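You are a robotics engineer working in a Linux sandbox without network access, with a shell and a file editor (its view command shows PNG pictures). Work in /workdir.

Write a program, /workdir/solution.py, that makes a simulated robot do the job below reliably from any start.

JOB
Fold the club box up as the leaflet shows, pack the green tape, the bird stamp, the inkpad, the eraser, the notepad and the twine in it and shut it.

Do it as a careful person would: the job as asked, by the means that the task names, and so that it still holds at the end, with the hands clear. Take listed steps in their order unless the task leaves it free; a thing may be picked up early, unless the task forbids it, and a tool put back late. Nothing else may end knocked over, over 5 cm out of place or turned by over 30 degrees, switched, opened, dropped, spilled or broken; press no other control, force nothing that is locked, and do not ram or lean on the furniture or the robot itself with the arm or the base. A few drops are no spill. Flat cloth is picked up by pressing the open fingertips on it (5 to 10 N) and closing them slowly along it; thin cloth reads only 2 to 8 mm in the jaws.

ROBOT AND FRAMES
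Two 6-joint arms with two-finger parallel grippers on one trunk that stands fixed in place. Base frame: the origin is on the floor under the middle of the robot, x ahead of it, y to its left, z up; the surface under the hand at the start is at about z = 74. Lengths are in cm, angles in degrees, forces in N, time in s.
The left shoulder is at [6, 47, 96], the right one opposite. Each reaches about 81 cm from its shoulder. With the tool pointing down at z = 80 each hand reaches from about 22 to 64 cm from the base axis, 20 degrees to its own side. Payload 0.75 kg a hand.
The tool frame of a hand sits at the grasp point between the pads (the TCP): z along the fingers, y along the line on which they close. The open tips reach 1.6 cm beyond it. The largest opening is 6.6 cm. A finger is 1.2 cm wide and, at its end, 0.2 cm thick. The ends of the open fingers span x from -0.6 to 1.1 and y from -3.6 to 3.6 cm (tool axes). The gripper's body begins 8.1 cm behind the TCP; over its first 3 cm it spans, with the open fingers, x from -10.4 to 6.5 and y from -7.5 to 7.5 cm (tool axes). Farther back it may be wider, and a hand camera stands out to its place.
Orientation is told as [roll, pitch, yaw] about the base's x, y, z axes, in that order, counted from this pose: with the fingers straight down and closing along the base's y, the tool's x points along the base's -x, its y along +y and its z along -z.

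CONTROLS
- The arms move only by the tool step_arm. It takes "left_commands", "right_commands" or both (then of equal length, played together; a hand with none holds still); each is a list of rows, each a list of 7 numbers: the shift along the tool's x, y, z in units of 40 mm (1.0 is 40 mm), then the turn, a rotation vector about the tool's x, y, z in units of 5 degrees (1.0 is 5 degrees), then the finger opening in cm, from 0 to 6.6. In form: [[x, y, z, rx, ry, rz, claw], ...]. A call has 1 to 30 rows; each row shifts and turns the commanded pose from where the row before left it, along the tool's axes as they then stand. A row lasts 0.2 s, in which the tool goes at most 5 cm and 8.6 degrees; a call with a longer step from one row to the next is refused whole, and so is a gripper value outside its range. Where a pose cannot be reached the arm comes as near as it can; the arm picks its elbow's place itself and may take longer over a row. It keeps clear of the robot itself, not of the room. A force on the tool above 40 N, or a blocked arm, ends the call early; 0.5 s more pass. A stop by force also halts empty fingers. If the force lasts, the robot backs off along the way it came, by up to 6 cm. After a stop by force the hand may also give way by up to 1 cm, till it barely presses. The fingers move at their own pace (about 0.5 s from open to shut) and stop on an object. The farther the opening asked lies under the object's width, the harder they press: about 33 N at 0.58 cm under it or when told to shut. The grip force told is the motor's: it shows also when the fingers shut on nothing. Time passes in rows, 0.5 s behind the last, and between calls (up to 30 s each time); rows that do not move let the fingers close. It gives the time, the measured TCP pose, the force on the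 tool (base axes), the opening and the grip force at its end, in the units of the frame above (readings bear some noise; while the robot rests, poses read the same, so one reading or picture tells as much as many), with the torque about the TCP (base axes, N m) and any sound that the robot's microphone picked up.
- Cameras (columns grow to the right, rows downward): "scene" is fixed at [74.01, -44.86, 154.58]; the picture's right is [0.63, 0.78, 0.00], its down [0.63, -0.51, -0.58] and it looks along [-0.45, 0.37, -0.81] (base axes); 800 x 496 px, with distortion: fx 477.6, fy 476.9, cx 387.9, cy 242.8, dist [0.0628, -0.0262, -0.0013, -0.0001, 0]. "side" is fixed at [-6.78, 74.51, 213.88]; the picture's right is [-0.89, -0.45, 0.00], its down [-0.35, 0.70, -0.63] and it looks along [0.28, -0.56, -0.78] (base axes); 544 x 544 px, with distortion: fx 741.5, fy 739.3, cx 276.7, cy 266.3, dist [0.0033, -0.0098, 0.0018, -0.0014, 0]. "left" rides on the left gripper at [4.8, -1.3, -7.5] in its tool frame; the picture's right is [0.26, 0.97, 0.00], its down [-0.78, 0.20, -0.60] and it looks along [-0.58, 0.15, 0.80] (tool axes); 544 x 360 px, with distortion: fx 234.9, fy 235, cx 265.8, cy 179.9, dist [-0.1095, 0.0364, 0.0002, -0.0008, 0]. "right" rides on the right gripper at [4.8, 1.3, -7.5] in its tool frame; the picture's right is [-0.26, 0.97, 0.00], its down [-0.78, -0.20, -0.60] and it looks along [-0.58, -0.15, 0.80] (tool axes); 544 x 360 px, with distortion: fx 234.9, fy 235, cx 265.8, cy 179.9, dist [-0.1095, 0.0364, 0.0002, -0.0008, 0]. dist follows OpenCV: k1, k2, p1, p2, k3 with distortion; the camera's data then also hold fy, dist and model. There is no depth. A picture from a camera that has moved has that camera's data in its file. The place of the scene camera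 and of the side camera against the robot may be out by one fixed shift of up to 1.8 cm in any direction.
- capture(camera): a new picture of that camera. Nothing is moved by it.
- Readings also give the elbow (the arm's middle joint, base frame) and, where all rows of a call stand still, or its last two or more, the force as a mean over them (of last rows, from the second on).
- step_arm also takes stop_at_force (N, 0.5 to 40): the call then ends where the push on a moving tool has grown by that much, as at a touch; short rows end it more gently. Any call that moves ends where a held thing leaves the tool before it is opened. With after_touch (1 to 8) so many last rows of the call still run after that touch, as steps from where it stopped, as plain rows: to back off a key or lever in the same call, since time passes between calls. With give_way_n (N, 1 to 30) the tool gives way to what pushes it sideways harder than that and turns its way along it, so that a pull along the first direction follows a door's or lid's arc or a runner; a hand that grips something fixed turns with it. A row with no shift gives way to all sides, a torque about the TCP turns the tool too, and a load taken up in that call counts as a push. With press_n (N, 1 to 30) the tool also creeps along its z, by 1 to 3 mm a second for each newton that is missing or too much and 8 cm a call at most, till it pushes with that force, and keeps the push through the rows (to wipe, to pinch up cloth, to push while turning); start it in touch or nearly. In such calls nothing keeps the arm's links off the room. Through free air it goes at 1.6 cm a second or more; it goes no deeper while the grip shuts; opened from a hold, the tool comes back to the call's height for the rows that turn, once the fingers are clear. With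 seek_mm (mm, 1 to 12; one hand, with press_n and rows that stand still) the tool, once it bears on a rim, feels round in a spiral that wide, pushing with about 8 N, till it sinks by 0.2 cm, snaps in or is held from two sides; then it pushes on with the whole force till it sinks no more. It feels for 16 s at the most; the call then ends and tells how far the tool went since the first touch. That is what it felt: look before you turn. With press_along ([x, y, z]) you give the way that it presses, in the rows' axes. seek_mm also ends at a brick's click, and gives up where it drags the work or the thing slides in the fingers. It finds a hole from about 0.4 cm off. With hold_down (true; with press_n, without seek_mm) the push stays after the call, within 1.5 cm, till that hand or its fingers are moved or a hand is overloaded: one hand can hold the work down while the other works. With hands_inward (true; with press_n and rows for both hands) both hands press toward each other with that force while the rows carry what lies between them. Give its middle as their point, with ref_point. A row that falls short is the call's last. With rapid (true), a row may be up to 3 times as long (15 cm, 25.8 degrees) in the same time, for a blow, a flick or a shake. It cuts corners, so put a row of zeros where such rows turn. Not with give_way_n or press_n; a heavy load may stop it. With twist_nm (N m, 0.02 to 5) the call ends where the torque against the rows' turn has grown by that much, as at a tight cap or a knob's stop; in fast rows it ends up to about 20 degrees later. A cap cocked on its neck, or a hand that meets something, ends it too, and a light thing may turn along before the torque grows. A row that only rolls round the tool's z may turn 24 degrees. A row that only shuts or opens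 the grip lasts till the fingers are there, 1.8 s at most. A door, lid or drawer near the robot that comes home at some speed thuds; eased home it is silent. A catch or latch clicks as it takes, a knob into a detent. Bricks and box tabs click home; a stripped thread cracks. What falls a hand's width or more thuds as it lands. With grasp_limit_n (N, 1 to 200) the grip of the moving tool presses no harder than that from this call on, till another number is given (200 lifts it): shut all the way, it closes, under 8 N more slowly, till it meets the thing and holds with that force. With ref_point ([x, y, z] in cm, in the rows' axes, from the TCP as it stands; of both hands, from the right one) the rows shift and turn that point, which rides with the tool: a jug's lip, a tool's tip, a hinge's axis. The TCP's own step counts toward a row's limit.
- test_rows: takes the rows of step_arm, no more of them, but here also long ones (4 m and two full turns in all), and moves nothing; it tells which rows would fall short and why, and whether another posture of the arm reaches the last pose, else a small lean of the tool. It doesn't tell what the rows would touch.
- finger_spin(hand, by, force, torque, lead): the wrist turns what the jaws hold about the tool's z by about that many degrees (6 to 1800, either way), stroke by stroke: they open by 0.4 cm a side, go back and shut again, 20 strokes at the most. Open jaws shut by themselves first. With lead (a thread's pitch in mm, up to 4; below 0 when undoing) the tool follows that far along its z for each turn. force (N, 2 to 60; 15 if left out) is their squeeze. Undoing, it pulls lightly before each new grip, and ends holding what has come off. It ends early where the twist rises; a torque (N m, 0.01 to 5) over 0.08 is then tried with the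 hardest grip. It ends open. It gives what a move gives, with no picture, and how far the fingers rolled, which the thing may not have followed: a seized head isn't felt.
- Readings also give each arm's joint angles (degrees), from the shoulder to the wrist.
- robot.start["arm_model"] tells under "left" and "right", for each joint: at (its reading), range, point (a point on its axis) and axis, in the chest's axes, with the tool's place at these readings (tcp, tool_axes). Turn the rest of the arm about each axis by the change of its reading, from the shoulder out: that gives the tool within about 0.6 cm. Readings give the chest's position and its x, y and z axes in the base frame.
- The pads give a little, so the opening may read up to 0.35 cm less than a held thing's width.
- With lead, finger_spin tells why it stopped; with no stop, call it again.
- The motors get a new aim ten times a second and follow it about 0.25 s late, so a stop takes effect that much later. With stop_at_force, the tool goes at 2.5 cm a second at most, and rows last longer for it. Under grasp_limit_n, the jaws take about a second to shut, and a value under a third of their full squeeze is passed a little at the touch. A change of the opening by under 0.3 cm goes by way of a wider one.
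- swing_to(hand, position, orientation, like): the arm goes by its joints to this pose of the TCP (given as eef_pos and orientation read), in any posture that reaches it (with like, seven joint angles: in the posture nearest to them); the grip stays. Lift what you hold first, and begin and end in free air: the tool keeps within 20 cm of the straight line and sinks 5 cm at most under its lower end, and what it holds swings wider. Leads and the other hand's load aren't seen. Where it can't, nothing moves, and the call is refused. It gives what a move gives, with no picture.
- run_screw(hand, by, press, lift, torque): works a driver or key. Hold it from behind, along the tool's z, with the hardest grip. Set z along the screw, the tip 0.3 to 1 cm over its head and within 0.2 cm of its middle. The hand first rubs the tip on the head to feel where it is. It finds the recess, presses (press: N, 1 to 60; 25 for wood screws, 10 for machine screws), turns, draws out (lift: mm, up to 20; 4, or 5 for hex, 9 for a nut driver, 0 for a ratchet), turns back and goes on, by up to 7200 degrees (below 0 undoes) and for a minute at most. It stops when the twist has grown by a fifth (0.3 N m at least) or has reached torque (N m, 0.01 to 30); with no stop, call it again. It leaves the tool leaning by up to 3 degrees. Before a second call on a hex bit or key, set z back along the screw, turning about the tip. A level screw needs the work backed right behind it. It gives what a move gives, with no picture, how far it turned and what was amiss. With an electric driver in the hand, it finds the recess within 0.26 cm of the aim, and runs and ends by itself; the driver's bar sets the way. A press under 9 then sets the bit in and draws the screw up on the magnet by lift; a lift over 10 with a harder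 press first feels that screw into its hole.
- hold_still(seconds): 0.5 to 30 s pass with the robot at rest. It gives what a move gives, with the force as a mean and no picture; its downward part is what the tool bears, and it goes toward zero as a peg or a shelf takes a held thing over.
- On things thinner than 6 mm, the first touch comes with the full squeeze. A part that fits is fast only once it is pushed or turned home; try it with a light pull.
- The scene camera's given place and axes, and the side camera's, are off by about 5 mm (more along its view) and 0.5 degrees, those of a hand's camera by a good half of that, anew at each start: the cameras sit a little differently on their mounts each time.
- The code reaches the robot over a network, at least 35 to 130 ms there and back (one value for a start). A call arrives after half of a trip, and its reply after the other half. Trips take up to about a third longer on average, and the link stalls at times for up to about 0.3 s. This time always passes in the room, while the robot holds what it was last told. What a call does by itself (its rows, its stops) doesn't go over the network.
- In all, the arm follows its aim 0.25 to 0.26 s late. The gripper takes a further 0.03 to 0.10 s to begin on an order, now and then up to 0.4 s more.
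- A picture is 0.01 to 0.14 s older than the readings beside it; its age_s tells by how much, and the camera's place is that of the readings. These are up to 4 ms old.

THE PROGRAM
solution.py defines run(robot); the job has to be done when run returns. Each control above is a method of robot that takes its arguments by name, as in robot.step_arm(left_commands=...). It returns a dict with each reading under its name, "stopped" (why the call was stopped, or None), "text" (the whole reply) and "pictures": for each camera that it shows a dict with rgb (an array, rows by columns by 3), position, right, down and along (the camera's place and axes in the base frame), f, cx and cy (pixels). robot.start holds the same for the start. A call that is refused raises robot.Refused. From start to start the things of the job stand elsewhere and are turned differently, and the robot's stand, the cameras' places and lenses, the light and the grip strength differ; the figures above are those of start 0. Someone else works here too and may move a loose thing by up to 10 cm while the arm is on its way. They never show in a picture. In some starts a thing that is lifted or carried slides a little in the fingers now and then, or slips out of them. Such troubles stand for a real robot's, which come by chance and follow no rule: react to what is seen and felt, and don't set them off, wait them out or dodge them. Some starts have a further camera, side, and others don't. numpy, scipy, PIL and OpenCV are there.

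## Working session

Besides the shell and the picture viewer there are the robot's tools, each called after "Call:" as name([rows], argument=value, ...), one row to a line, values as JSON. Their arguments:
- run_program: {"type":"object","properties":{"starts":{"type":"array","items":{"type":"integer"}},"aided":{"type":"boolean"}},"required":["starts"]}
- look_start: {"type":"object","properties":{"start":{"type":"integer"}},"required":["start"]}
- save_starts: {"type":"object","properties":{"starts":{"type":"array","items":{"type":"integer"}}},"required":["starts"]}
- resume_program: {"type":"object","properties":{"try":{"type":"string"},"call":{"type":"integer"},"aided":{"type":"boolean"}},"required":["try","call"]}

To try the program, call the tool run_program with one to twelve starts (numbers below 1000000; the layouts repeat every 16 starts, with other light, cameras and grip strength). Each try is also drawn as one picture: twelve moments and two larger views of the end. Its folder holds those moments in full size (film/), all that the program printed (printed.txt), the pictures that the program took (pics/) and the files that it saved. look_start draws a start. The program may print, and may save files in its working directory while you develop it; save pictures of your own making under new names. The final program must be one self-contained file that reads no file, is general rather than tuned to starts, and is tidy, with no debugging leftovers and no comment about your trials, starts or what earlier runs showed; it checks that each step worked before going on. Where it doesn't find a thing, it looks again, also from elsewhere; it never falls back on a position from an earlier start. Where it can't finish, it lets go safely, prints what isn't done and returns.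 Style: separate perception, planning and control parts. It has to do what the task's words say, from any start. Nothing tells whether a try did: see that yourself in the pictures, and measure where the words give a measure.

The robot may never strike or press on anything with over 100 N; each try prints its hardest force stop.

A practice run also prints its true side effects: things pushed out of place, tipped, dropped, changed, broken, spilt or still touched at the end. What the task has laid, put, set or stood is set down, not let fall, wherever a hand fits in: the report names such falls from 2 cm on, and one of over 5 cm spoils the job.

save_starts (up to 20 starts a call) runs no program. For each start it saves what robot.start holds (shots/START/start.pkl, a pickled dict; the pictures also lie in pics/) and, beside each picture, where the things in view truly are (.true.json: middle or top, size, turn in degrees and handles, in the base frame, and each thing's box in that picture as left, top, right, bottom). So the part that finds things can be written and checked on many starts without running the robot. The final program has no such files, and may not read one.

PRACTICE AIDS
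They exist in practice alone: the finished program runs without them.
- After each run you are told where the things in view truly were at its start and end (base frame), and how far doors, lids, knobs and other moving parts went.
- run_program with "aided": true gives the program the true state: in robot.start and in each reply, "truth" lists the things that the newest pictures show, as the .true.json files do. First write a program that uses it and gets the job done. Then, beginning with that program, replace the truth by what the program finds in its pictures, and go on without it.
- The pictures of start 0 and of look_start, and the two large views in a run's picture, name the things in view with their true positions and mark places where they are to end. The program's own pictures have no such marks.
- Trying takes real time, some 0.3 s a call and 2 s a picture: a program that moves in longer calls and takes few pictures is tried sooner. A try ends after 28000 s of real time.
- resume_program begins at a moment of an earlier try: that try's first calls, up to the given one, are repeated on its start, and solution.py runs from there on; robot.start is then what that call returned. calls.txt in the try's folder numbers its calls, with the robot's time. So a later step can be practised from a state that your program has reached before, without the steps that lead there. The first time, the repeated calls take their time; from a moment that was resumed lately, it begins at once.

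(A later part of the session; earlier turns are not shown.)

Call:
run_program(starts=[0,1,3,5,8,10,12,13], aided=true)

```text
start 0: the program ran to its end; ended at 611 s after 385 calls; force stops 1, the hardest at 52 N; side effects: none; picture: runs/053_start0/film.png
truly, at the start (base frame, cm): club box middle [39.0, -12.1, 74.1], turned -84.0 degrees; green tape middle [31.0, 9.5, 74.9], turned -33.0 degrees; club box inside top [39.2, -12.0, 74.3], turned -84.0 degrees; bird stamp middle [36.7, -41.3, 75.0], turned 105.0 degrees; inkpad middle [48.3, -32.4, 74.9], turned 150.0 degrees; eraser middle [43.7, 7.7, 74.8], turned 138.0 degrees; notepad middle [51.2, 19.7, 74.8], turned -13.0 degrees; twine middle [48.1, -43.7, 75.0], turned -168.0 degrees; club box left side middle [37.8, -0.7, 74.1], turned to 0.0 degrees (shut 90.0, open 0.0); club box left front ear middle [29.7, -1.6, 74.1], turned to -0.0 degrees (shut 90.0, open 0.0); club box right front ear middle [32.1, -24.2, 74.1], turned to -0.0 degrees (shut 90.0, open 0.0); club box right side middle [40.2, -23.4, 74.1], turned to 0.0 degrees (shut 90.0, open 0.0); club box left back ear middle [45.6, 0.1, 74.1], turned to 0.0 degrees (shut 90.0, open 0.0); club box right back ear middle [48.0, -22.6, 74.1], turned to 0.0 degrees (shut 90.0, open 0.0); club box front wall middle [31.1, -12.9, 74.1], turned to -0.0 degrees (shut 90.0, open 0.0); club box left lid wing middle [53.4, -0.2, 74.1], turned to 0.0 degrees (shut 90.0, open 0.0)
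truly, at the end (base frame, cm): club box middle [36.7, -8.5, 74.2], turned -87.0 degrees; green tape middle [27.7, 16.2, 74.9], turned -63.0 degrees; club box inside top [36.9, -8.5, 74.3], turned -87.0 degrees; bird stamp middle [36.7, -41.3, 75.0], turned 105.0 degrees; inkpad middle [48.3, -32.4, 74.9], turned 150.0 degrees; eraser middle [40.2, 20.1, 74.8], turned 142.0 degrees; notepad middle [51.2, 19.7, 74.8], turned -13.0 degrees; twine middle [48.1, -43.7, 75.0], turned -168.0 degrees; purple bead middle [34.9, 31.3, 76.1], turned -90.0 degrees; gold spacer middle [39.9, 31.3, 75.7], turned -90.0 degrees; club box right side middle [37.2, -17.9, 76.4], turned to 84.6 degrees (shut 90.0, open 0.0); end ball middle [34.9, 36.0, 76.0], turned -90.0 degrees; club box right front ear middle [31.6, -15.3, 76.7], turned to 87.5 degrees (shut 90.0, open 0.0); dotted bead middle [44.9, 31.3, 76.2], turned -90.0 degrees; pink bead middle [39.9, 36.0, 76.1], turned -90.0 degrees; bead board middle [39.9, 36.0, 74.9], turned -90.0 degrees
truly, parts that move: club box left side turns from 90 (shut) to 0 (open) degrees: 0 at the start, -0.1 to 142.5 on the way, 83.7 at the end; club box left front ear turns from 90 (shut) to 0 (open) degrees: -0 at the start, -18 to 149.3 on the way, 87.3 at the end; club box right front ear turns from 90 (shut) to 0 (open) degrees: -0 at the start, -22.3 to 149.6 on the way, 87.5 at the end; club box right side turns from 90 (shut) to 0 (open) degrees: 0 at the start, 0 to 144.1 on the way, 84.6 at the end; club box left back ear turns from 90 (shut) to 0 (open) degrees: 0 at the start, -17.9 to 149.1 on the way, 87 at the end; club box right back ear turns from 90 (shut) to 0 (open) degrees: 0 at the start, -22.3 to 149.8 on the way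, 86.8 at the end; club box front wall turns from 90 (shut) to 0 (open) degrees: -0 at the start, -2.5 to 92.1 on the way, 44.7 at the end; club box left lid wing turns from 90 (shut) to 0 (open) degrees: 0 at the start, 0 to 0.7 on the way, 0.7 at the end
stopped in row 13 (right hand): the force on the tool passed its limit at 52 N (the readings are from after the stop); the commanded pose is now the measured one

start 1: the program ran to its end; ended at 1122 s after 739 calls; force stops 1, the hardest at 42 N; side effects: none; picture: runs/053_start1/film.png
truly, at the start (base frame, cm): club box middle [39.4, -15.0, 74.1], turned -106.0 degrees; green tape middle [27.2, 18.0, 74.9], turned -89.0 degrees; club box inside top [39.6, -15.1, 74.3], turned -106.0 degrees; bird stamp middle [42.1, -39.7, 75.0], turned -136.0 degrees; inkpad middle [56.8, -36.7, 74.9], turned -69.0 degrees; eraser middle [53.7, -2.2, 74.8], turned -85.0 degrees; notepad middle [39.2, 13.6, 74.8], turned 123.0 degrees; twine middle [50.1, -42.9, 75.0], turned 4.0 degrees; club box left front ear middle [34.8, -1.8, 74.1], turned to -0.0 degrees (shut 90.0, open 0.0); club box left side middle [42.6, -4.1, 74.1], turned to 0.0 degrees (shut 90.0, open 0.0); club box front wall middle [31.8, -12.8, 74.1], turned to -0.0 degrees (shut 90.0, open 0.0); club box wall top middle [29.3, -12.1, 74.1], turned to -0.0 degrees (shut 90.0, open 0.0); club box inner wall middle [26.9, -11.3, 74.1], turned to -0.0 degrees (shut 90.0, open 0.0); club box left back ear middle [50.2, -6.3, 74.1], turned to 0.0 degrees (shut 90.0, open 0.0); club box right back ear middle [43.8, -28.2, 74.1], turned to 0.0 degrees (shut 90.0, open 0.0); club box right side middle [36.2, -26.0, 74.1], turned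 to 0.0 degrees (shut 90.0, open 0.0)
truly, at the end (base frame, cm): club box middle [25.2, 2.4, 74.1], turned -98.0 degrees; green tape middle [24.4, 7.6, 75.2], turned -8.0 degrees; club box inside top [25.3, 2.4, 74.3], turned -98.0 degrees; bird stamp middle [27.4, -2.7, 75.3], turned 170.0 degrees; inkpad middle [23.5, -2.2, 75.2], turned -100.0 degrees; eraser middle [28.0, 1.9, 75.1], turned -7.0 degrees; notepad middle [29.2, 6.5, 75.1], turned 85.0 degrees; twine middle [24.1, 2.7, 75.3], turned -2.0 degrees; club box left lid wing middle [35.0, 9.9, 83.2], turned to 83.8 degrees (shut 90.0, open 0.0); purple bead middle [34.9, 26.3, 76.1], turned -90.0 degrees; club box left side middle [26.5, 11.5, 76.4], turned to 88.7 degrees (shut 90.0, open 0.0); gold spacer middle [39.9, 26.3, 75.7], turned -90.0 degrees; end ball middle [34.9, 31.0, 76.0], turned -90.0 degrees; club box left back ear middle [31.5, 8.2, 76.4], turned to 86.7 degrees (shut 90.0, open 0.0); pink bead middle [39.9, 31.0, 76.1], turned -90.0 degrees; dotted bead middle [44.9, 26.3, 76.2], turned -90.0 degrees
truly, parts that move: club box left front ear turns from 90 (shut) to 0 (open) degrees: -0 at the start, -13.4 to 149.2 on the way, 89.9 at the end; club box left side turns from 90 (shut) to 0 (open) degrees: 0 at the start, 0 to 140.8 on the way, 88.7 at the end; club box front wall turns from 90 (shut) to 0 (open) degrees: -0 at the start, -0.5 to 94.1 on the way, 90.1 at the end; club box wall top turns from 90 (shut) to 0 (open) degrees: -0 at the start, -0 to 97.8 on the way, 82 at the end; club box inner wall turns from 90 (shut) to 0 (open) degrees: -0 at the start, -0 to 108.6 on the way, 97 at the end; club box left back ear turns from 90 (shut) to 0 (open) degrees: 0 at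 the start, -13.4 to 148.5 on the way, 86.7 at the end; club box right back ear turns from 90 (shut) to 0 (open) degrees: 0 at the start, -20.1 to 148.7 on the way, 86.9 at the end; club box right side turns from 90 (shut) to 0 (open) degrees: 0 at the start, 0 to 143.3 on the way, 89 at the end
stopped in row 4 (right hand): the force on the tool passed its limit at 42 N (the readings are from after the stop); the commanded pose is now the measured one

start 3: the program ran to its end; ended at 902 s after 522 calls; force stops 1, the hardest at 48 N; side effects: none; picture: runs/053_start3/film.png
truly, at the start (base frame, cm): club box middle [44.7, -16.8, 74.1], turned -119.0 degrees; green tape middle [41.9, 14.7, 74.9], turned -13.0 degrees; club box inside top [44.8, -16.8, 74.3], turned -119.0 degrees; bird stamp middle [31.2, -34.5, 75.0], turned 81.0 degrees; inkpad middle [53.2, -45.5, 74.9], turned -59.0 degrees; eraser middle [59.7, 6.8, 74.8], turned 67.0 degrees; notepad middle [41.5, 6.4, 74.8], turned 36.0 degrees; twine middle [29.4, -39.8, 75.0], turned -89.0 degrees; club box left front ear middle [43.2, -2.8, 74.1], turned to -0.0 degrees (shut 90.0, open 0.0); club box inner wall middle [33.3, -10.3, 74.1], turned to -0.0 degrees (shut 90.0, open 0.0); club box wall top middle [35.5, -11.6, 74.1], turned to -0.0 degrees (shut 90.0, open 0.0); club box front wall middle [37.8, -12.9, 74.1], turned to -0.0 degrees (shut 90.0, open 0.0); club box right front ear middle [32.0, -22.7, 74.1], turned to -0.0 degrees (shut 90.0, open 0.0); club box right side middle [39.1, -26.7, 74.1], turned to 0.0 degrees (shut 90.0, open 0.0); purple bead middle [39.9, 21.3, 76.1], turned -90.0 degrees; club box left side middle [50.3, -6.8, 74.1], turned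 to 0.0 degrees (shut 90.0, open 0.0)
truly, at the end (base frame, cm): club box middle [36.2, -7.9, 74.2], turned -89.0 degrees; green tape middle [41.9, 14.7, 74.9], turned -13.0 degrees; club box inside top [36.3, -7.9, 74.3], turned -89.0 degrees; bird stamp middle [31.2, -34.5, 75.0], turned 81.0 degrees; inkpad middle [53.2, -45.5, 74.9], turned -59.0 degrees; eraser middle [28.8, 25.8, 74.8], turned -22.0 degrees; notepad middle [55.5, 12.9, 74.8], turned 55.0 degrees; twine middle [29.4, -39.8, 75.0], turned -89.0 degrees; purple bead middle [39.9, 21.3, 76.1], turned -90.0 degrees; end ball middle [39.9, 26.0, 76.0], turned -90.0 degrees; gold spacer middle [39.9, 30.7, 75.7], turned -90.0 degrees; gold spacer middle [44.9, 21.3, 75.7], turned -90.0 degrees; pink bead middle [44.9, 26.0, 76.1], turned -90.0 degrees; club box right side middle [36.3, -17.2, 76.4], turned to 85.6 degrees (shut 90.0, open 0.0); bead board middle [44.9, 26.0, 74.9], turned -90.0 degrees; green bead middle [44.9, 30.7, 76.1], turned -90.0 degrees
truly, parts that move: club box left front ear turns from 90 (shut) to 0 (open) degrees: -0 at the start, -27.8 to 148.5 on the way, 88.6 at the end; club box inner wall turns from 90 (shut) to 0 (open) degrees: -0 at the start, -0 to 93.7 on the way, 54 at the end; club box wall top turns from 90 (shut) to 0 (open) degrees: -0 at the start, -0 to 98.6 on the way, 45.7 at the end; club box front wall turns from 90 (shut) to 0 (open) degrees: -0 at the start, -1 to 90.9 on the way, 52.3 at the end; club box right front ear turns from 90 (shut) to 0 (open) degrees: -0 at the start, -27.2 to 148.2 on the way, 86.1 at the end; club box right side turns from 90 (shut) to 0 (open) degrees: 0 at the start, 0 to 145.9 on the way, 85.6 at the end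; club box left side turns from 90 (shut) to 0 (open) degrees: 0 at the start, 0 to 146.1 on the way, 85.9 at the end; club box right back ear turns from 90 (shut) to 0 (open) degrees: 0 at the start, -27.2 to 150.1 on the way, 87.1 at the end
the green tape could not be measured
the green tape could not be measured
the green tape could not be measured
the green tape could not be measured
stopped in row 4 (right hand): the force on the tool passed its limit at 48 N (the readings are from after the stop); the commanded pose is now the measured one

start 5: the program ran to its end; ended at 1154 s after 727 calls; force stops 1, the hardest at 40 N; side effects: none; picture: runs/053_start5/film.png
truly, at the start (base frame, cm): club box middle [34.8, -8.9, 74.1], turned -97.0 degrees; green tape middle [51.4, 9.8, 74.9], turned 176.0 degrees; club box inside top [34.9, -8.9, 74.3], turned -97.0 degrees; bird stamp middle [48.2, -32.4, 75.0], turned -174.0 degrees; inkpad middle [33.7, -33.4, 74.9], turned -136.0 degrees; eraser middle [32.4, 21.2, 74.8], turned -60.0 degrees; notepad middle [61.3, 8.1, 74.8], turned -108.0 degrees; twine middle [30.8, -27.5, 75.0], turned -108.0 degrees; club box left side middle [36.1, 2.4, 74.1], turned to 0.0 degrees (shut 90.0, open 0.0); club box left front ear middle [28.0, 3.4, 74.1], turned to -0.0 degrees (shut 90.0, open 0.0); club box right back ear middle [41.2, -21.2, 74.1], turned to 0.0 degrees (shut 90.0, open 0.0); club box left back ear middle [43.9, 1.5, 74.1], turned to 0.0 degrees (shut 90.0, open 0.0); club box right lid wing middle [49.0, -21.0, 74.1], turned to 0.0 degrees (shut 90.0, open 0.0); club box right side middle [33.4, -20.3, 74.1], turned to 0.0 degrees (shut 90.0, open 0.0); club box front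 wall middle [26.9, -8.0, 74.1], turned to -0.0 degrees (shut 90.0, open 0.0); club box wall top middle [24.3, -7.7, 74.1], turned to -0.0 degrees (shut 90.0, open 0.0)
truly, at the end (base frame, cm): club box middle [35.1, -3.5, 74.1], turned -99.0 degrees; green tape middle [34.7, 1.8, 75.2], turned -156.0 degrees; club box inside top [35.3, -3.5, 74.3], turned -99.0 degrees; bird stamp middle [37.8, -8.9, 75.3], turned 171.0 degrees; inkpad middle [32.8, -8.0, 75.2], turned 171.0 degrees; eraser middle [38.4, -4.3, 75.1], turned -8.0 degrees; notepad middle [39.0, 0.6, 75.1], turned -9.0 degrees; twine middle [33.7, -3.0, 75.3], turned -162.0 degrees; purple bead middle [34.9, 31.3, 76.1], turned -90.0 degrees; gold spacer middle [39.9, 31.3, 75.7], turned -90.0 degrees; end ball middle [34.9, 36.0, 76.0], turned -90.0 degrees; club box left side middle [36.6, 5.6, 76.4], turned to 88.7 degrees (shut 90.0, open 0.0); club box left lid wing middle [42.5, 4.2, 82.8], turned to 87.9 degrees (shut 90.0, open 0.0); dotted bead middle [44.9, 31.3, 76.2], turned -90.0 degrees; club box right lid wing middle [39.8, -13.0, 82.8], turned to 91.2 degrees (shut 90.0, open 0.0); bead board middle [39.9, 36.0, 74.9], turned -90.0 degrees
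truly, parts that move: club box left side turns from 90 (shut) to 0 (open) degrees: 0 at the start, 0 to 146.4 on the way, 88.7 at the end; club box left front ear turns from 90 (shut) to 0 (open) degrees: -0 at the start, -27.9 to 148.9 on the way, 89.6 at the end; club box right back ear turns from 90 (shut) to 0 (open) degrees: 0 at the start, -24.6 to 148.3 on the way, 85.5 at the end; club box left back ear turns from 90 (shut) to 0 (open) degrees: 0 at the start, -27.9 to 147.8 on the way, 85.3 at the end; club box right lid wing turns from 90 (shut) to 0 (open) degrees: 0 at the start, 0 to 155.5 on the way, 91.2 at the end; club box right side turns from 90 (shut) to 0 (open) degrees: 0 at the start, 0 to 145 on the way, 89.1 at the end; club box front wall turns from 90 (shut) to 0 (open) degrees: -0 at the start, -1 to 94.2 on the way, 89.5 at the end; club box wall top turns from 90 (shut) to 0 (open) degrees: -0 at the start, -0 to 91.8 on the way, 79.8 at the end
stopped in row 4 (right hand): the force on the tool passed its limit at 40 N (the readings are from after the stop); the commanded pose is now the measured one

start 8: the program ran to its end; ended at 1259 s after 819 calls; force stops 1, the hardest at 41 N; side effects: none; picture: runs/053_start8/film.png
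truly, at the start (base frame, cm): club box middle [30.3, -8.1, 74.1], turned -113.0 degrees; green tape middle [32.2, 14.7, 74.9], turned 78.0 degrees; club box inside top [30.5, -8.1, 74.3], turned -113.0 degrees; bird stamp middle [51.4, -30.9, 75.0], turned -29.0 degrees; inkpad middle [41.9, -32.1, 74.9], turned 135.0 degrees; eraser middle [56.0, 7.7, 74.8], turned 61.0 degrees; notepad middle [34.7, 21.4, 74.8], turned -169.0 degrees; twine middle [28.9, -33.6, 75.0], turned -124.0 degrees; club box right lid wing middle [40.7, -23.7, 74.1], turned to 0.0 degrees (shut 90.0, open 0.0); club box right back ear middle [33.1, -21.6, 74.1], turned to 0.0 degrees (shut 90.0, open 0.0); club box lid middle [44.4, -14.1, 74.1], turned to -0.0 degrees (shut 90.0, open 0.0); club box lid flap middle [50.8, -16.8, 74.1], turned to 0.0 degrees (shut 90.0, open 0.0); club box back wall middle [37.6, -11.2, 74.1], turned to -0.0 degrees (shut 90.0, open 0.0); club box right side middle [25.9, -18.6, 74.1], turned to 0.0 degrees (shut 90.0, open 0.0); club box left front ear middle [27.2, 5.6, 74.1], turned to -0.0 degrees (shut 90.0, open 0.0); club box left side middle [34.8, 2.4, 74.1], turned to 0.0 degrees (shut 90.0, open 0.0)
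truly, at the end (base frame, cm): club box middle [33.5, -4.3, 74.1], turned -102.0 degrees; green tape middle [32.8, 0.8, 75.2], turned 142.0 degrees; club box inside top [33.7, -4.4, 74.3], turned -102.0 degrees; bird stamp middle [35.4, -9.5, 75.3], turned -12.0 degrees; inkpad middle [30.8, -8.5, 75.2], turned 78.0 degrees; eraser middle [36.4, -5.3, 75.1], turned 168.0 degrees; notepad middle [37.3, -0.2, 75.1], turned -102.0 degrees; twine middle [32.0, -3.9, 75.3], turned 164.0 degrees; purple bead middle [29.9, 31.3, 76.1], turned -90.0 degrees; gold spacer middle [34.9, 31.3, 75.7], turned -90.0 degrees; dotted bead middle [39.9, 31.3, 76.2], turned -90.0 degrees; club box right lid wing middle [37.7, -14.1, 82.8], turned to 87.8 degrees (shut 90.0, open 0.0); pink bead middle [34.9, 36.0, 76.1], turned -90.0 degrees; end ball middle [29.9, 36.0, 76.0], turned -90.0 degrees; club box left side middle [35.4, 4.6, 76.4], turned to 89.5 degrees (shut 90.0, open 0.0); club box left lid wing middle [41.2, 2.9, 82.8], turned to 91.6 degrees (shut 90.0, open 0.0)
truly, parts that move: club box right lid wing turns from 90 (shut) to 0 (open) degrees: 0 at the start, 0 to 150.4 on the way, 87.8 at the end; club box right back ear turns from 90 (shut) to 0 (open) degrees: 0 at the start, -23.4 to 148.4 on the way, 84.9 at the end; club box lid turns from 90 (shut) to 0 (open) degrees: -0 at the start, -95.4 to 94.5 on the way, 70.7 at the end; club box lid flap turns from 90 (shut) to 0 (open) degrees: 0 at the start, 0 to 141.6 on the way, 82.1 at the end; club box back wall turns from 90 (shut) to 0 (open) degrees: -0 at the start, -1.9 to 90.6 on the way, 87.4 at the end; club box right side turns from 90 (shut) to 0 (open) degrees: 0 at the start, 0 to 144.5 on the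 way, 88.8 at the end; club box left front ear turns from 90 (shut) to 0 (open) degrees: -0 at the start, -18.7 to 149.1 on the way, 89.6 at the end; club box left side turns from 90 (shut) to 0 (open) degrees: 0 at the start, 0 to 142.8 on the way, 89.5 at the end
stopped in row 4 (right hand): the force on the tool passed its limit at 41 N (the readings are from after the stop); the commanded pose is now the measured one

start 10: the program ran to its end; ended at 1384 s after 855 calls; force stops 2, the hardest at 41 N; side effects: none; picture: runs/053_start10/film.png
truly, at the start (base frame, cm): club box middle [44.5, -6.2, 74.1], turned 130.0 degrees; green tape middle [40.5, 20.7, 74.9], turned 104.0 degrees; club box inside top [44.4, -6.3, 74.3], turned 130.0 degrees; bird stamp middle [45.4, -25.8, 75.0], turned -17.0 degrees; inkpad middle [57.2, -20.9, 74.9], turned 136.0 degrees; eraser middle [24.7, 9.4, 74.8], turned -52.0 degrees; notepad middle [34.1, 11.4, 74.8], turned 57.0 degrees; twine middle [55.6, -28.8, 75.0], turned 7.0 degrees; club box right side middle [37.2, 2.6, 74.1], turned to 0.0 degrees (shut 90.0, open 0.0); club box left lid wing middle [39.2, -24.1, 74.1], turned to 0.0 degrees (shut 90.0, open 0.0); club box right back ear middle [31.2, -2.4, 74.1], turned to 0.0 degrees (shut 90.0, open 0.0); club box right front ear middle [43.5, 7.8, 74.1], turned to -0.0 degrees (shut 90.0, open 0.0); club box lid flap middle [27.4, -20.4, 74.1], turned to 0.0 degrees (shut 90.0, open 0.0); club box lid middle [32.8, -16.0, 74.1], turned to -0.0 degrees (shut 90.0, open 0.0); club box left back ear middle [45.8, -19.9, 74.1], turned to 0.0 degrees (shut 90.0, open 0.0); club box back wall middle [38.5, -11.2, 74.1], turned to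 -0.0 degrees (shut 90.0, open 0.0)
truly, at the end (base frame, cm): club box middle [35.7, -2.7, 74.1], turned -94.0 degrees; green tape middle [34.6, 2.3, 75.2], turned 130.0 degrees; club box inside top [35.9, -2.7, 74.3], turned -94.0 degrees; bird stamp middle [38.7, -7.9, 75.3], turned -5.0 degrees; inkpad middle [33.5, -7.6, 75.2], turned 87.0 degrees; eraser middle [38.9, -3.3, 75.1], turned -4.0 degrees; notepad middle [39.2, 1.5, 75.1], turned 177.0 degrees; twine middle [34.1, -2.7, 75.3], turned -11.0 degrees; purple bead middle [34.9, 31.3, 76.1], turned -90.0 degrees; gold spacer middle [39.9, 31.3, 75.7], turned -90.0 degrees; club box left lid wing middle [42.4, 5.7, 82.8], turned to 84.2 degrees (shut 90.0, open 0.0); club box left side middle [36.4, 6.5, 76.4], turned to 88.8 degrees (shut 90.0, open 0.0); end ball middle [34.9, 36.0, 76.0], turned -90.0 degrees; dotted bead middle [44.9, 31.3, 76.2], turned -90.0 degrees; pink bead middle [39.9, 36.0, 76.1], turned -90.0 degrees; bead board middle [39.9, 36.0, 74.9], turned -90.0 degrees
truly, parts that move: club box right side turns from 90 (shut) to 0 (open) degrees: 0 at the start, -0.1 to 143 on the way, 88.8 at the end; club box left lid wing turns from 90 (shut) to 0 (open) degrees: 0 at the start, 0 to 144.2 on the way, 84.2 at the end; club box right back ear turns from 90 (shut) to 0 (open) degrees: 0 at the start, -19.2 to 149.6 on the way, 86.3 at the end; club box right front ear turns from 90 (shut) to 0 (open) degrees: -0 at the start, -19.2 to 149.6 on the way, 89.6 at the end; club box lid flap turns from 90 (shut) to 0 (open) degrees: 0 at the start, 0 to 144.2 on the way, 84.2 at the end; club box lid turns from 90 (shut) to 0 (open) degrees: -0 at the start, -1.4 to 90.4 on the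 way, 66.6 at the end; club box left back ear turns from 90 (shut) to 0 (open) degrees: 0 at the start, -18.4 to 148.5 on the way, 85.7 at the end; club box back wall turns from 90 (shut) to 0 (open) degrees: -0 at the start, -2.3 to 90.6 on the way, 86.9 at the end
the notepad was missed
stopped in row 4 (right hand): the force on the tool passed its limit at 40 N (the readings are from after the stop); the commanded pose is now the measured one
stopped in row 2 (left hand): the force on the tool passed its limit at 41 N (the readings are from after the stop); the commanded pose is now the measured one

start 12: the program ran to its end; ended at 913 s after 588 calls; force stops 1, the hardest at 44 N; side effects: none; picture: runs/053_start12/film.png
truly, at the start (base frame, cm): club box middle [40.3, -14.8, 74.1], turned -86.0 degrees; green tape middle [52.5, 4.3, 74.9], turned 108.0 degrees; club box inside top [40.5, -14.8, 74.3], turned -86.0 degrees; bird stamp middle [43.3, -37.0, 75.0], turned 178.0 degrees; inkpad middle [57.7, -32.8, 74.9], turned 5.0 degrees; eraser middle [37.3, 5.9, 74.8], turned -92.0 degrees; notepad middle [59.6, 5.4, 74.8], turned 75.0 degrees; twine middle [49.7, -35.8, 75.0], turned -119.0 degrees; club box right front ear middle [33.0, -26.8, 74.1], turned to -0.0 degrees (shut 90.0, open 0.0); club box right side middle [41.1, -26.2, 74.1], turned to 0.0 degrees (shut 90.0, open 0.0); club box front wall middle [32.4, -15.4, 74.1], turned to -0.0 degrees (shut 90.0, open 0.0); club box right back ear middle [49.0, -25.6, 74.1], turned to 0.0 degrees (shut 90.0, open 0.0); club box wall top middle [29.9, -15.6, 74.1], turned to -0.0 degrees (shut 90.0, open 0.0); club box inner wall middle [27.3, -15.7, 74.1], turned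 to -0.0 degrees (shut 90.0, open 0.0); club box left side middle [39.5, -3.4, 74.1], turned to 0.0 degrees (shut 90.0, open 0.0); club box left front ear middle [31.4, -4.0, 74.1], turned to -0.0 degrees (shut 90.0, open 0.0)
truly, at the end (base frame, cm): club box middle [30.0, -2.2, 78.0], turned -96.0 degrees; green tape middle [36.5, 20.1, 74.9], turned -179.0 degrees; club box inside top [30.2, -2.2, 78.0], turned -96.0 degrees; bird stamp middle [43.3, -37.0, 75.0], turned 178.0 degrees; inkpad middle [57.7, -32.8, 74.9], turned 5.0 degrees; eraser middle [28.0, 17.0, 74.8], turned -125.0 degrees; notepad middle [55.9, 17.4, 74.8], turned 94.0 degrees; twine middle [49.7, -35.8, 75.0], turned -119.0 degrees; purple bead middle [39.9, 26.3, 76.1], turned -90.0 degrees; club box left side middle [32.5, 6.8, 79.7], turned to 89.0 degrees (shut 90.0, open 0.0); end ball middle [39.9, 31.0, 76.0], turned -90.0 degrees; gold spacer middle [44.9, 26.3, 75.7], turned -90.0 degrees; pink bead middle [44.9, 31.0, 76.1], turned -90.0 degrees; gold spacer middle [39.9, 35.7, 75.7], turned -90.0 degrees; bead board middle [44.9, 31.0, 74.9], turned -90.0 degrees; club box left back ear middle [36.2, 3.8, 75.9], turned to 85.8 degrees (shut 90.0, open 0.0)
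truly, parts that move: club box right front ear turns from 90 (shut) to 0 (open) degrees: -0 at the start, -19 to 150.1 on the way, 89.6 at the end; club box right side turns from 90 (shut) to 0 (open) degrees: 0 at the start, 0 to 142.9 on the way, 88.7 at the end; club box front wall turns from 90 (shut) to 0 (open) degrees: -0 at the start, -0.3 to 95.5 on the way, 89.4 at the end; club box right back ear turns from 90 (shut) to 0 (open) degrees: 0 at the start, -19 to 149.7 on the way, 86.3 at the end; club box wall top turns from 90 (shut) to 0 (open) degrees: -0 at the start, -0 to 92.5 on the way, 80.7 at the end; club box inner wall turns from 90 (shut) to 0 (open) degrees: -0 at the start, -0 to 108.5 on the way, 98.2 at the end; club box left side turns from 90 (shut) to 0 (open) degrees: 0 at the start, 0 to 144.4 on the way, 89 at the end; club box left front ear turns from 90 (shut) to 0 (open) degrees: -0 at the start, -23.1 to 148.8 on the way, 89.6 at the end
stopped in row 4 (right hand): the force on the tool passed its limit at 44 N (the readings are from after the stop); the commanded pose is now the measured one

start 13: the program ran to its end; ended at 1183 s after 752 calls; force stops 1, the hardest at 40 N; side effects: none; picture: runs/053_start13/film.png
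truly, at the start (base frame, cm): club box middle [34.6, -20.7, 74.1], turned -98.0 degrees; green tape middle [35.8, 11.4, 74.9], turned 67.0 degrees; club box inside top [34.8, -20.7, 74.3], turned -98.0 degrees; bird stamp middle [30.3, -48.1, 75.0], turned 76.0 degrees; inkpad middle [34.9, -41.4, 74.9], turned 95.0 degrees; eraser middle [54.3, -4.2, 74.8], turned 29.0 degrees; notepad middle [33.5, 1.6, 74.8], turned 66.0 degrees; twine middle [54.5, -41.4, 75.0], turned 139.0 degrees; club box left front ear middle [28.2, -8.2, 74.1], turned to -0.0 degrees (shut 90.0, open 0.0); club box left side middle [36.3, -9.4, 74.1], turned to 0.0 degrees (shut 90.0, open 0.0); club box left back ear middle [44.1, -10.6, 74.1], turned to 0.0 degrees (shut 90.0, open 0.0); club box front wall middle [26.8, -19.5, 74.1], turned to -0.0 degrees (shut 90.0, open 0.0); club box wall top middle [24.2, -19.1, 74.1], turned to -0.0 degrees (shut 90.0, open 0.0); club box inner wall middle [21.7, -18.7, 74.1], turned to -0.0 degrees (shut 90.0, open 0.0); purple bead middle [29.9, 21.3, 76.1], turned -90.0 degrees; club box right side middle [32.9, -32.0, 74.1], turned to 0.0 degrees (shut 90.0, open 0.0)
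truly, at the end (base frame, cm): club box middle [29.5, -5.4, 74.1], turned -72.0 degrees; green tape middle [26.8, -1.1, 75.2], turned 105.0 degrees; club box inside top [29.7, -5.3, 74.3], turned -72.0 degrees; bird stamp middle [33.7, -9.2, 75.3], turned 17.0 degrees; inkpad middle [29.7, -10.4, 75.2], turned 105.0 degrees; eraser middle [26.0, -1.2, 76.9], turned -163.0 degrees; notepad middle [31.1, -0.4, 75.1], turned 108.0 degrees; twine middle [28.3, -5.8, 75.3], turned 156.0 degrees; purple bead middle [29.9, 21.3, 76.1], turned -90.0 degrees; gold spacer middle [34.9, 21.3, 75.7], turned -90.0 degrees; end ball middle [29.9, 26.0, 76.0], turned -90.0 degrees; pink bead middle [34.9, 26.0, 76.1], turned -90.0 degrees; dotted bead middle [39.9, 21.3, 76.2], turned -90.0 degrees; bead board middle [34.9, 26.0, 74.9], turned -90.0 degrees; club box left lid wing middle [38.6, 6.7, 81.7], turned to 86.6 degrees (shut 90.0, open 0.0); yellow bead middle [39.9, 30.7, 76.1], turned -90.0 degrees
truly, parts that move: club box left front ear turns from 90 (shut) to 0 (open) degrees: -0 at the start, -19.6 to 149.7 on the way, 89.6 at the end; club box left side turns from 90 (shut) to 0 (open) degrees: 0 at the start, -0.1 to 143.1 on the way, 88.4 at the end; club box left back ear turns from 90 (shut) to 0 (open) degrees: 0 at the start, -19.6 to 148.7 on the way, 85.6 at the end; club box front wall turns from 90 (shut) to 0 (open) degrees: -0 at the start, -3.3 to 94.7 on the way, 89.6 at the end; club box wall top turns from 90 (shut) to 0 (open) degrees: -0 at the start, -0 to 78.2 on the way, 73.5 at the end; club box inner wall turns from 90 (shut) to 0 (open) degrees: -0 at the start, -0 to 115.1 on the way, 105.3 at the end; club box right side turns from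 90 (shut) to 0 (open) degrees: 0 at the start, 0 to 143.1 on the way, 88.3 at the end; club box right front ear turns from 90 (shut) to 0 (open) degrees: -0 at the start, -19.7 to 149.5 on the way, 89.8 at the end
the green tape was missed
stopped in row 4 (right hand): the force on the tool passed its limit at 40 N (the readings are from after the stop); the commanded pose is now the measured one
the left hand cannot reach [21.8  2.2 83. ]
```

```bash
cd /workdir; for s in 0 1 3 5 8 10 12 13; do echo "== $s" $(grep CK runs/053_start$s/log.txt | awk '{printf "%s:%s/%s/%s ",$2,$3,substr($4,3),$6}'); grep -h -B1 -e STOP -e FAILED -e ERR -e trouble runs/053_start$s/log.txt | grep -v '^--' | sed 's/the force on the tool passed its limit at//; s/(the readings are.*//' | cut -c1-210; done
```

```text
== 0 s0:16/38/110 s1:94/135/288 s2:165/257/511 s3:272/438/830 s4:321/519/969
348 look lesc 0.86 [35.9 -6.8  4.9] err [-0.1  0.1  0.9] top:72/58 inner:107/121 side+:85/79
   STOP 351 ['stopped in row 4 (right hand): the held thing left the tool; the commanded pose is now the measured one']
367 look leriscsi 0.79 [35.4 -8.3  1.1] err [0.  0.1 0.1] front:49/88 top:120/58 inner:104/101
   STOP 375 ['stops so far: 1, the hardest at 52 N', 'stopped in row 13 (right hand):  52 N 
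375 trouble stopped in row 13 (right hand):  52 N 
385 look leriscsi 0.86 [36.6 -8.4  3.7] err [-0.1  0.1  0.7] front:42/45 top:87/38 inner:-16/70
FAILED rolling the front wall over it did not come out right in 2 tries {'side+': 83.7, 'front ear+': 87.3, 'front ear-': 87.5, 'side-': 84.6, 'back ear+': 87.0, 'back ear-': 86.8, 'front': 44.7, 'wing+': 0.7, 
ERR [('run', 69), ('run', 6), ('run', 58), ('roll_over', 99), ('repeat', 51)] plan.Trouble: it did not come out right in 2 tries
== 1 s0:16/38/106 s1:100/140/284 s2:174/264/496 s3:287/441/801 s4:321/502/902 s5:392/598/1067 s6:440/668/1183 s7:481/728/1283 s8:552/853/1480 s9:569/875/1516 s10:697/1063/1738 s11:739/1121/1856
336 86 88 25 r [-4.1 -4.6  5.3] F [ -9 -11  28] w 4.2 | [35.5, -5.7] 1.0  inner=31 front ear-=120
   STOP 337 ['stops so far: 1, the hardest at 42 N', 'stopped in row 4 (right hand):  42 N 
337 trouble stopped in row 4 (right hand):  42 N 
717 142 35 6.00 r [-1.7 -1.1  9.8] F [ 7  6 -1] w 6.0 | [34.1, -2.1] -4.0 1 flap=80
   STOP 718 ['stops so far: 1, the hardest at 42 N', 'stopped in row 3 (right hand): the held thing left the tool; the commanded pose is now the measured one']
719 144 36 None 98 r [-1.3 -0.9  9.4] F [-1 -2  4] w 4.56 | [33.9, -2.1] -4.0  lid=44 flap=109
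   STOP 720 ['stops so far: 1, the hardest at 42 N', 'stopped in row 3 (right hand): the held thing left the tool; the commanded pose is now the measured one']
722 off l [-6.8 12.6  4.7] F [ 4 -6 -5] w 1.76 | [32.0, 1.6] -11.0  inner=97 back ear-=89 lid=38 flap=125
   STOP 725 ['stops so far: 1, the hardest at 42 N', 'stopped in row 3 (right hand): the held thing left the tool; the commanded pose is now the measured one']
727 157 36 None 112 r [-2.  -0.7  8. ] F [1 4 5] w 3.72 | [31.4, 1.6] -11.0  back=88 flap=137
   STOP 728 ['stops so far: 1, the hardest at 42 N', 'stopped in row 1 (right hand): the held thing left the tool; the commanded pose is now the measured one']
== 3 s0:16/39/104 s1:230/421/659 s2:303/549/851 s3:417/739/1166 s4:452/802/1271
66 locate tape [41.5 14.8] 0 0.72 0.97 | [41.9, 14.7, 74.9] -13.0 
66 trouble the green tape could not be measured
112 locate tape [41.5 14.9] 0 0.72 0.98 | [41.9, 14.7, 74.9] -13.0 
112 trouble the green tape could not be measured
144 locate tape [41.5 14.9] 0 0.72 0.98 | [41.9, 14.7, 74.9] -13.0 
144 trouble the green tape could not be measured
176 locate tape [41.5 14.9] 0 0.72 0.98 | [41.9, 14.7, 74.9] -13.0 
176 trouble the green tape could not be measured
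511 86 88 25 r [-4.7 -4.6  4.4] F [-8 -7 14] w 4.4 | [35.9, -7.9] 0.0  inner=61 top=56 front=73 front ear-=112
   STOP 512 ['stops so far: 1, the hardest at 48 N', 'stopped in row 4 (right hand):  48 N 
512 trouble stopped in row 4 (right hand):  48 N 
522 look leriscsi 0.90 [35.8 -7.9  0.6] err [-0.4 -0.  -0.4] front:49/52 top:57/46 inner:80/54
FAILED rolling the front wall over it did not come out right in 2 tries {'front ear+': 88.6, 'inner': 54.0, 'top': 45.7, 'front': 52.3, 'front ear-': 86.1, 'side-': 85.6, 'side+': 85.9, 'back ear-': 87.1, 'back
ERR [('run', 69), ('run', 6), ('run', 58), ('roll_over', 99), ('repeat', 51)] plan.Trouble: it did not come out right in 2 tries
== 5 s0:16/40/103 s1:79/115/232 s2:152/242/454 s3:267/433/774 s4:302/497/878 s5:374/597/1051 s6:438/694/1200 s7:477/753/1301 s8:549/885/1504 s9:566/909/1541 s10:690/1097/1754 s11:727/1153/1870
317 86 88 25 r [-4.5 -4.7  5.3] F [-13 -12  31] w 4.1 | [36.8, -7.3] 6.0  front ear-=125
   STOP 318 ['stops so far: 1, the hardest at 40 N', 'stopped in row 4 (right hand):  40 N 
318 trouble stopped in row 4 (right hand):  40 N 
709 142 35 6.00 r [-2.2 -1.2  9.5] F [ 4  6 -1] w 6.08 | [34.3, -2.1] -4.0  lid=45 flap=80
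   STOP 710 ['stops so far: 1, the hardest at 40 N', 'stopped in row 3 (right hand): the held thing left the tool; the commanded pose is now the measured one']
== 8 s0:16/38/99 s1:93/131/258 s2:166/255/473 s3:279/436/772 s4:313/497/869 s5:384/594/1036 s6:415/644/1125 s7:496/762/1319 s8:604/952/1608 s9:622/976/1639 s10:782/1205/1917 s11:819/1258/2047
327 86 88 25 r [-4.2 -4.7  5.3] F [ -8 -10  26] w 4.23 | [36.6, -6.4] 3.0  inner=28
   STOP 328 ['stops so far: 1, the hardest at 41 N', 'stopped in row 4 (right hand):  41 N 
328 trouble stopped in row 4 (right hand):  41 N 
575 lifted l [15.9  8.2  0.5] F [ 4 -9 19] w 1.77 | [28.8, -1.1] -10.0 41 wing+=149
   STOP 576 ['stops so far: 1, the hardest at 41 N', 'stopped in row 2 (left hand): the held thing left the tool; the commanded pose is now the measured one']
== 10 s0:16/40/112 s1:193/279/539 s2:265/408/749 s3:376/599/1072 s4:411/665/1181 s5:488/772/1372 s6:516/821/1469 s7:597/950/1678 s8:665/1082/1810 s9:679/1104/1844 s10:818/1326/2185 s11:855/1384/2315
425 84 78 12 r [-4.4 -4.9  5.7] F [-12  -9  17] w 4.26 | [36.3, -5.9] 3.0  front ear-=135 front=96 top=46 inner=25
   STOP 426 ['stops so far: 1, the hardest at 40 N', 'stopped in row 4 (right hand):  40 N 
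426 trouble stopped in row 4 (right hand):  40 N 
464 look lesc 0.74 [40.3 -5.6 13.1] err [-0.3 -0.2  0.1] top:73/59 inner:107/121
   STOP 466 ['stops so far: 1, the hardest at 40 N', 'stopped in row 1 (right hand): the held thing left the tool; the commanded pose is now the measured one']
   STOP 467 ['stops so far: 1, the hardest at 40 N', 'stopped in row 2 (right hand): the held thing left the tool; the commanded pose is now the measured one']
   STOP 469 ['stops so far: 1, the hardest at 40 N', 'stopped in row 11 (right hand): the held thing left the tool; the commanded pose is now the measured one']
476 press 24 l [-5.3  5.9  4.8] F [ 2 -7 39] w 0.0 | [40.9, -6.7] 14.0 1 inner=101
   STOP 477 ['stops so far: 2, the hardest at 41 N', 'stopped in row 2 (left hand):  41 N 
   SOUND heard click, click
477 trouble stopped in row 2 (left hand):  41 N 
== 12 s0:16/38/109 s1:100/139/284 s2:172/260/503 s3:285/437/817 s4:320/499/923 s5:392/596/1099 s6:440/667/1221 s7:481/727/1323
335 86 88 25 r [-4.3 -4.7  5.3] F [-10 -12  32] w 4.15 | [36.8, -6.6] 4.0  
   STOP 336 ['stops so far: 1, the hardest at 44 N', 'stopped in row 4 (right hand):  44 N 
336 trouble stopped in row 4 (right hand):  44 N 
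588 look leriscsi 0.86 [27.8 -2.2 -6.7] err [] wing+:1/0
FAILED folding the lid's wings it did not come out right in 2 tries {'front ear-': 89.6, 'side-': 88.7, 'front': 89.4, 'back ear-': 86.3, 'top': 80.7, 'inner': 98.2, 'side+': 89.0, 'front ear+': 89.6, 'back': 4
ERR [('run', 69), ('run', 6), ('run', 58), ('fold_wings', 117), ('repeat', 51)] plan.Trouble: it did not come out right in 2 tries
== 13 s0:16/39/109 s1:131/194/394 s2:203/320/613 s3:316/504/931 s4:351/568/1041 s5:425/666/1230 s6:456/719/1323 s7:496/780/1435 s8:565/907/1634 s9:582/931/1668 s10:747/1180/1996
365 84 78 12 r [-4.8 -4.9  5.5] F [-15 -14  14] w 4.18 | [34.3, -6.5] 4.0  front=95 top=54 inner=20 front ear-=133
   STOP 366 ['stops so far: 1, the hardest at 40 N', 'stopped in row 4 (right hand):  40 N 
366 trouble stopped in row 4 (right hand):  40 N 
421 look leriscsi 0.88 [35.9 -5.7  5.9] err [-0.   0.1 -0.1] front:90/90 top:82/76 inner:98/102
FAILED rolling the front wall over it did not come out right in 2 tries {'front ear+': 89.6, 'side+': 88.6, 'back ear+': 86.8, 'front': 89.5, 'top': 76.5, 'inner': 102.3, 'side-': 88.6, 'front ear-': 89.6, 'bac
CK s10 747 t=1180 wall 1996 cpu 115
748 trouble the left hand cannot reach [21.8  2.2 83. ]
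752 moved inkpad [ 30.3 -10.1] 0.72 | [29.7, -10.4, 75.2] 105.0 
FAILED shutting the lid it did not come out right in 1 tries {'front ear+': 89.6, 'side+': 88.4, 'back ear+': 85.6, 'front': 89.6, 'top': 73.5, 'inner': 105.3, 'side-': 88.3, 'front ear-': 89.8, 'back ear-': 85
ERR [('run', 69), ('run', 6), ('run', 58), ('shut', 131), ('repeat', 51)] plan.Trouble: it did not come out right in 1 tries
```

```bash
cd /workdir; sed -n '/CK s3/,/CK s5/p' runs/053_start5/log.txt | cut -c1-150 | grep -v STOP; echo; sed -n '/CK s4/,/trouble/p' runs/053_start0/log.txt | cut -c1-150| grep -v STOP; grep -n -A28 "def roll_over" old_fold.py | cut -c1-170 | diff - <(grep -n -A28 "def roll_over" lib/fold.py| cut -c1-170) | grep '^<' | sed -n 2,30p | cut -c6-
```

```text
CK s3 267 t=433 wall 774 cpu 45
275 pinched r [5.4 6.  2.6] F [ 1 -1  4] w 0.17 | [36.5, -6.9] 5.0  
276 tipped r [5.6 6.2 2.8] F [ 8  1 -7] w 0.17 | [36.9, -8.7] 5.0 30 side+=86
284 pinched l [-13.5   7.3   0.2] F [-2  6 -1] w 0.2 | [36.8, -8.5] 5.0 32 
285 45 10 10 l [-10.7   7.5   6.6] F [-1 -1 -5] w 0.2 | [36.9, -8.5] 5.0 33 side+=84 front=35 top=14 inner=14 back=4
286 96 12 8 l [-4.   7.4  8.2] F [-4  6  1] w 0.2 | [37.0, -8.4] 5.0 34 front ear+=90 front=90
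287 96 35 3 l [-2.9  7.5  7.6] F [-4  7  0] w 0.2 | [36.9, -8.4] 5.0 34 front ear+=94 top=30
288 92 62 0 l [-2.3  7.5  7. ] F [3 1 7] w 0.2 | [36.7, -8.6] 4.0 32 front ear+=102 top=40 inner=18
289 held l [-2.4  7.5  6.8] F [2 1 6] w 0.2 | [36.7, -8.6] 4.0 32 
290 52 30 0 l [-8.7  7.5  7.6] F [ 3 -7  0] w 0.17 | [36.8, -8.7] 5.0 31 front ear+=87 front=54 top=22 inner=8 back=0
292 out l [-8.8 13.3  7.3] F [ 3 -7  1] w 2.98 | [36.8, -8.7] 5.0 31 
295 down r [5.5 4.5 7.4] F [ 7  8 -2] w 1.98 | [36.7, -7.1] 6.0  
302 look leriscsi 0.94 [36.4 -7.1  5.9] err [-0.3 -0.  -0.1] front:52/52 top:29/21 inner:-1/8
CK s4 302 t=497 wall 878 cpu 48
313 52 29 -1.10 0.60 r [-10.2  -5.1   7.3] F [-5 -5  0] w 0.0 | [36.8, -7.4] 6.0  
314 66 42 4 0.30 r [-7. -5.  8.] F [-5 -3  2] w 0.0 | [36.8, -7.4] 6.0  front=66 top=25
315 80 58 8 r [-4.8 -4.7  6.8] F [-6 -4  3] w 1.85 | [36.8, -7.4] 6.0  front=91 top=30 front ear-=94
316 84 78 12 r [-4.7 -4.7  5.4] F [-11  -7  11] w 4.25 | [36.8, -7.4] 6.0  front=94 top=60 front ear-=115 inner=16
317 86 88 25 r [-4.5 -4.7  5.3] F [-13 -12  31] w 4.1 | [36.8, -7.3] 6.0  front ear-=125
318 trouble stopped in row 4 (right hand): the force on the tool passed its limit at 40 N (the readings are from after the stop); the commanded pose i
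328 look leriscsi 0.91 [41.  -6.6 13.4] err [-0.2 -0.1  0.4] front:56/54 top:38/34 inner:-0/8
339 56 38 -0.41 0.60 r [-9.  -5.1  7.7] F [-6 -3  1] w 0.0 | [41.2, -6.5] 13.0  front=54 top=34 front ear-=88 inner=8
340 66 42 4 0.30 r [-6.9 -5.   7.9] F [-6 -3  1] w 0.0 | [41.2, -6.5] 13.0  front=60 top=37
341 80 58 8 r [-4.5 -4.9  6.8] F [-8 -4  3] w 1.77 | [41.2, -6.5] 13.0  front=86 top=45 front ear-=90
342 84 78 12 r [-4.4 -4.9  5.7] F [-9 -4 10] w 4.25 | [41.2, -6.5] 13.0  side-=82 front=92 top=51 front ear-=99 inner=26
343 86 88 25 r [-4.2 -4.8  4.7] F [-7 -4 17] w 4.2 | [41.2, -6.5] 13.0  top=45 inner=56
344 87 92 40 r [-4.3 -4.8  2.8] F [2 1 6] w 4.12 | [41.2, -6.5] 13.0  side-=88 top=74 front ear-=92 inner=58
345 88 94 52 r [-4.3 -4.8  1.9] F [3 0 5] w 3.75 | [41.2, -6.5] 13.0  front=88 top=82 front ear-=89 inner=63
346 89 94 62 r [-4.6 -4.9  1.3] F [2 0 6] w 3.3 | [41.2, -6.5] 13.0  top=89 inner=67
350 low r [-5.  -5.   1.2] F [4 1 7] w 3.3 | [41.2, -6.4] 13.0  inner=70
354 shut r [-5.5 -5.   0.7] F [1 1 9] w 0.8 | [40.7, -6.4] 13.0 1 top=71 inner=109
356 look lesc 0.85 [40.6 -6.5 13.2] err [-0.1 -0.1  0.2] 
363 press 10 l [-5.4  6.   4.8] F [ 3 -6  8] w 0.0 | [40.6, -6.4] 14.0  side+=89 top=77 inner=102
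   SOUND heard click, click
364 press 17 l [-5.4  6.   4.8] F [ 1 -8 14] w 0.0 | [40.6, -6.4] 14.0 2 top=80 inner=99
374 look leriscsi 0.92 [40.3 -6.3 13.8] err [-0.1 -0.1 -0.2] front:90/89 top:82/81 inner:99/98
CK s5 374 t=597 wall 1051 cpu 57

CK s4 321 t=519 wall 969 cpu 52
332 55 30 -3.89 0.60 r [-9.8 -5.1  7.4] F [-5 -5  1] w 0.0 | [36.7, -6.8] 5.0  
333 66 42 4 0.30 r [-6.8 -5.   7.9] F [-6 -4  3] w 0.0 | [36.7, -6.8] 5.0  front=66 top=29
334 80 58 8 r [-4.6 -4.8  6.8] F [-8 -4  3] w 1.84 | [36.7, -6.8] 5.0  front ear-=94 front=91 top=35 inner=8
335 84 78 12 r [-4.7 -4.8  5.5] F [-10  -8  12] w 4.28 | [36.8, -6.8] 5.0  front ear-=103 inner=49
336 86 88 25 r [-4.3 -4.6  4.8] F [-10  -6  23] w 4.25 | [36.8, -6.8] 5.0  inner=67
337 87 92 40 r [-4.3 -4.8  2.6] F [3 1 5] w 4.21 | [36.8, -6.8] 5.0  front ear-=89 front=88 top=49 inner=89
338 88 94 52 r [-4.2 -4.8  2. ] F [3 2 8] w 3.71 | [36.8, -6.8] 5.0  inner=96
339 89 94 62 r [-4.3 -4.8  1.4] F [4 1 7] w 3.28 | [36.8, -6.8] 5.0  inner=104
342 low r [-5.  -5.   1.1] F [5 1 7] w 3.28 | [36.8, -6.8] 5.0  top=52 inner=112
346 shut r [-5.7 -5.1  0.5] F [0 0 2] w 0.83 | [36.0, -6.9] 4.0 1 front ear+=90 side-=88 front=91 top=58 inner=121 back=-0
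348 look lesc 0.86 [35.9 -6.8  4.9] err [-0.1  0.1  0.9] top:72/58 inner:107/121 side+:85/79
356 press 10 l [-5.3  6.   4.9] F [ 4 -6 13] w 0.0 | [35.9, -6.9] 4.0 1 side+=88
357 press 17 l [-5.4  6.1  4.9] F [ 3 -7 16] w 0.0 | [35.9, -6.9] 5.0 2 top=62 inner=118
358 press 24 l [-5.4  6.1  4.8] F [ 3 -9 18] w 0.0 | [35.9, -6.8] 5.0 2 top=66 inner=114
367 look leriscsi 0.79 [35.4 -8.3  1.1] err [0.  0.1 0.1] front:49/88 top:120/58 inner:104/101
375 trouble stopped in row 13 (right hand): the force on the tool passed its limit at 52 N (the readings are from after the stop); the commanded pose 
-        """Push the inner wall over the front ears and down, then press the double wall shut between the jaws."""
-        def at(front, top, inner, off=0.0):
-            heading = front + top + inner
-            radius = np.interp(heading, (200, 245), (3.3, 3.9))
-            frame = panel_frames(np.eye(4), {"front": front, "top": top, "inner": inner})["inner"]
-            point = apply(frame, (-HALF_X - WALL - WALL_TOP - radius, along, -off))
-            point += (-0.3 * max(0, np.sin(np.radians(heading))), 0, 0.47 * np.sin(np.radians(lean)))
-            opening = np.interp(heading, (120, 165), (0, 1)) * max(0, point[0] + 6.6)
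-            R = turn(-Y, np.interp(heading, (100, 160), (7, 0))) @ inward("right", lean, 90)
-            return self.world.box @ by_finger(point, R, opening, -1), opening
-        first = [self.world.angles[name] for name in ("front", "top", "inner")]
-        self.pin("left", (8.5, 1.0), inward("left", 30), 18)
-        self.travel("right", at(*first, 1.8)[0], SHUT, 12)
-        self.play("right", [at(*first, 0.6), at(66, 42, 4, 0.3)], 4)
-        for key in ((80, 58, 8), (84, 78, 12), (86, 88, 25), (87, 92, 40), (88, 94, 52), (89, 94, 62)):
-            self.play("right", [at(*key)], 3)
-            self.note("right", *key)
-        self.mover.insist("right", *at(89, 94, 62), force=16)
-        self.note("right", "low")
-
-    def tray_grasp(self, hand, tipped):
-        """A pinch on the hand's own side wall, with the tray tipped back about the back wall's crease."""
-        point = apply(about(vec(HALF_X, 0, CARD / 2), Y, tipped), (0.3, SIDE[hand] * (HALF_Y + 0.05), 3.6))
-        return self.on_box(point, turn(Y, 0.58 * tipped - 10) @ TOOL_DOWN) @ pose((0, 0, 0.7))
-
-    def carry_tray(self, hand, target):
-        """Slide the box along the table by the side wall that the hand holds."""
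-        self.world.put(target)
```

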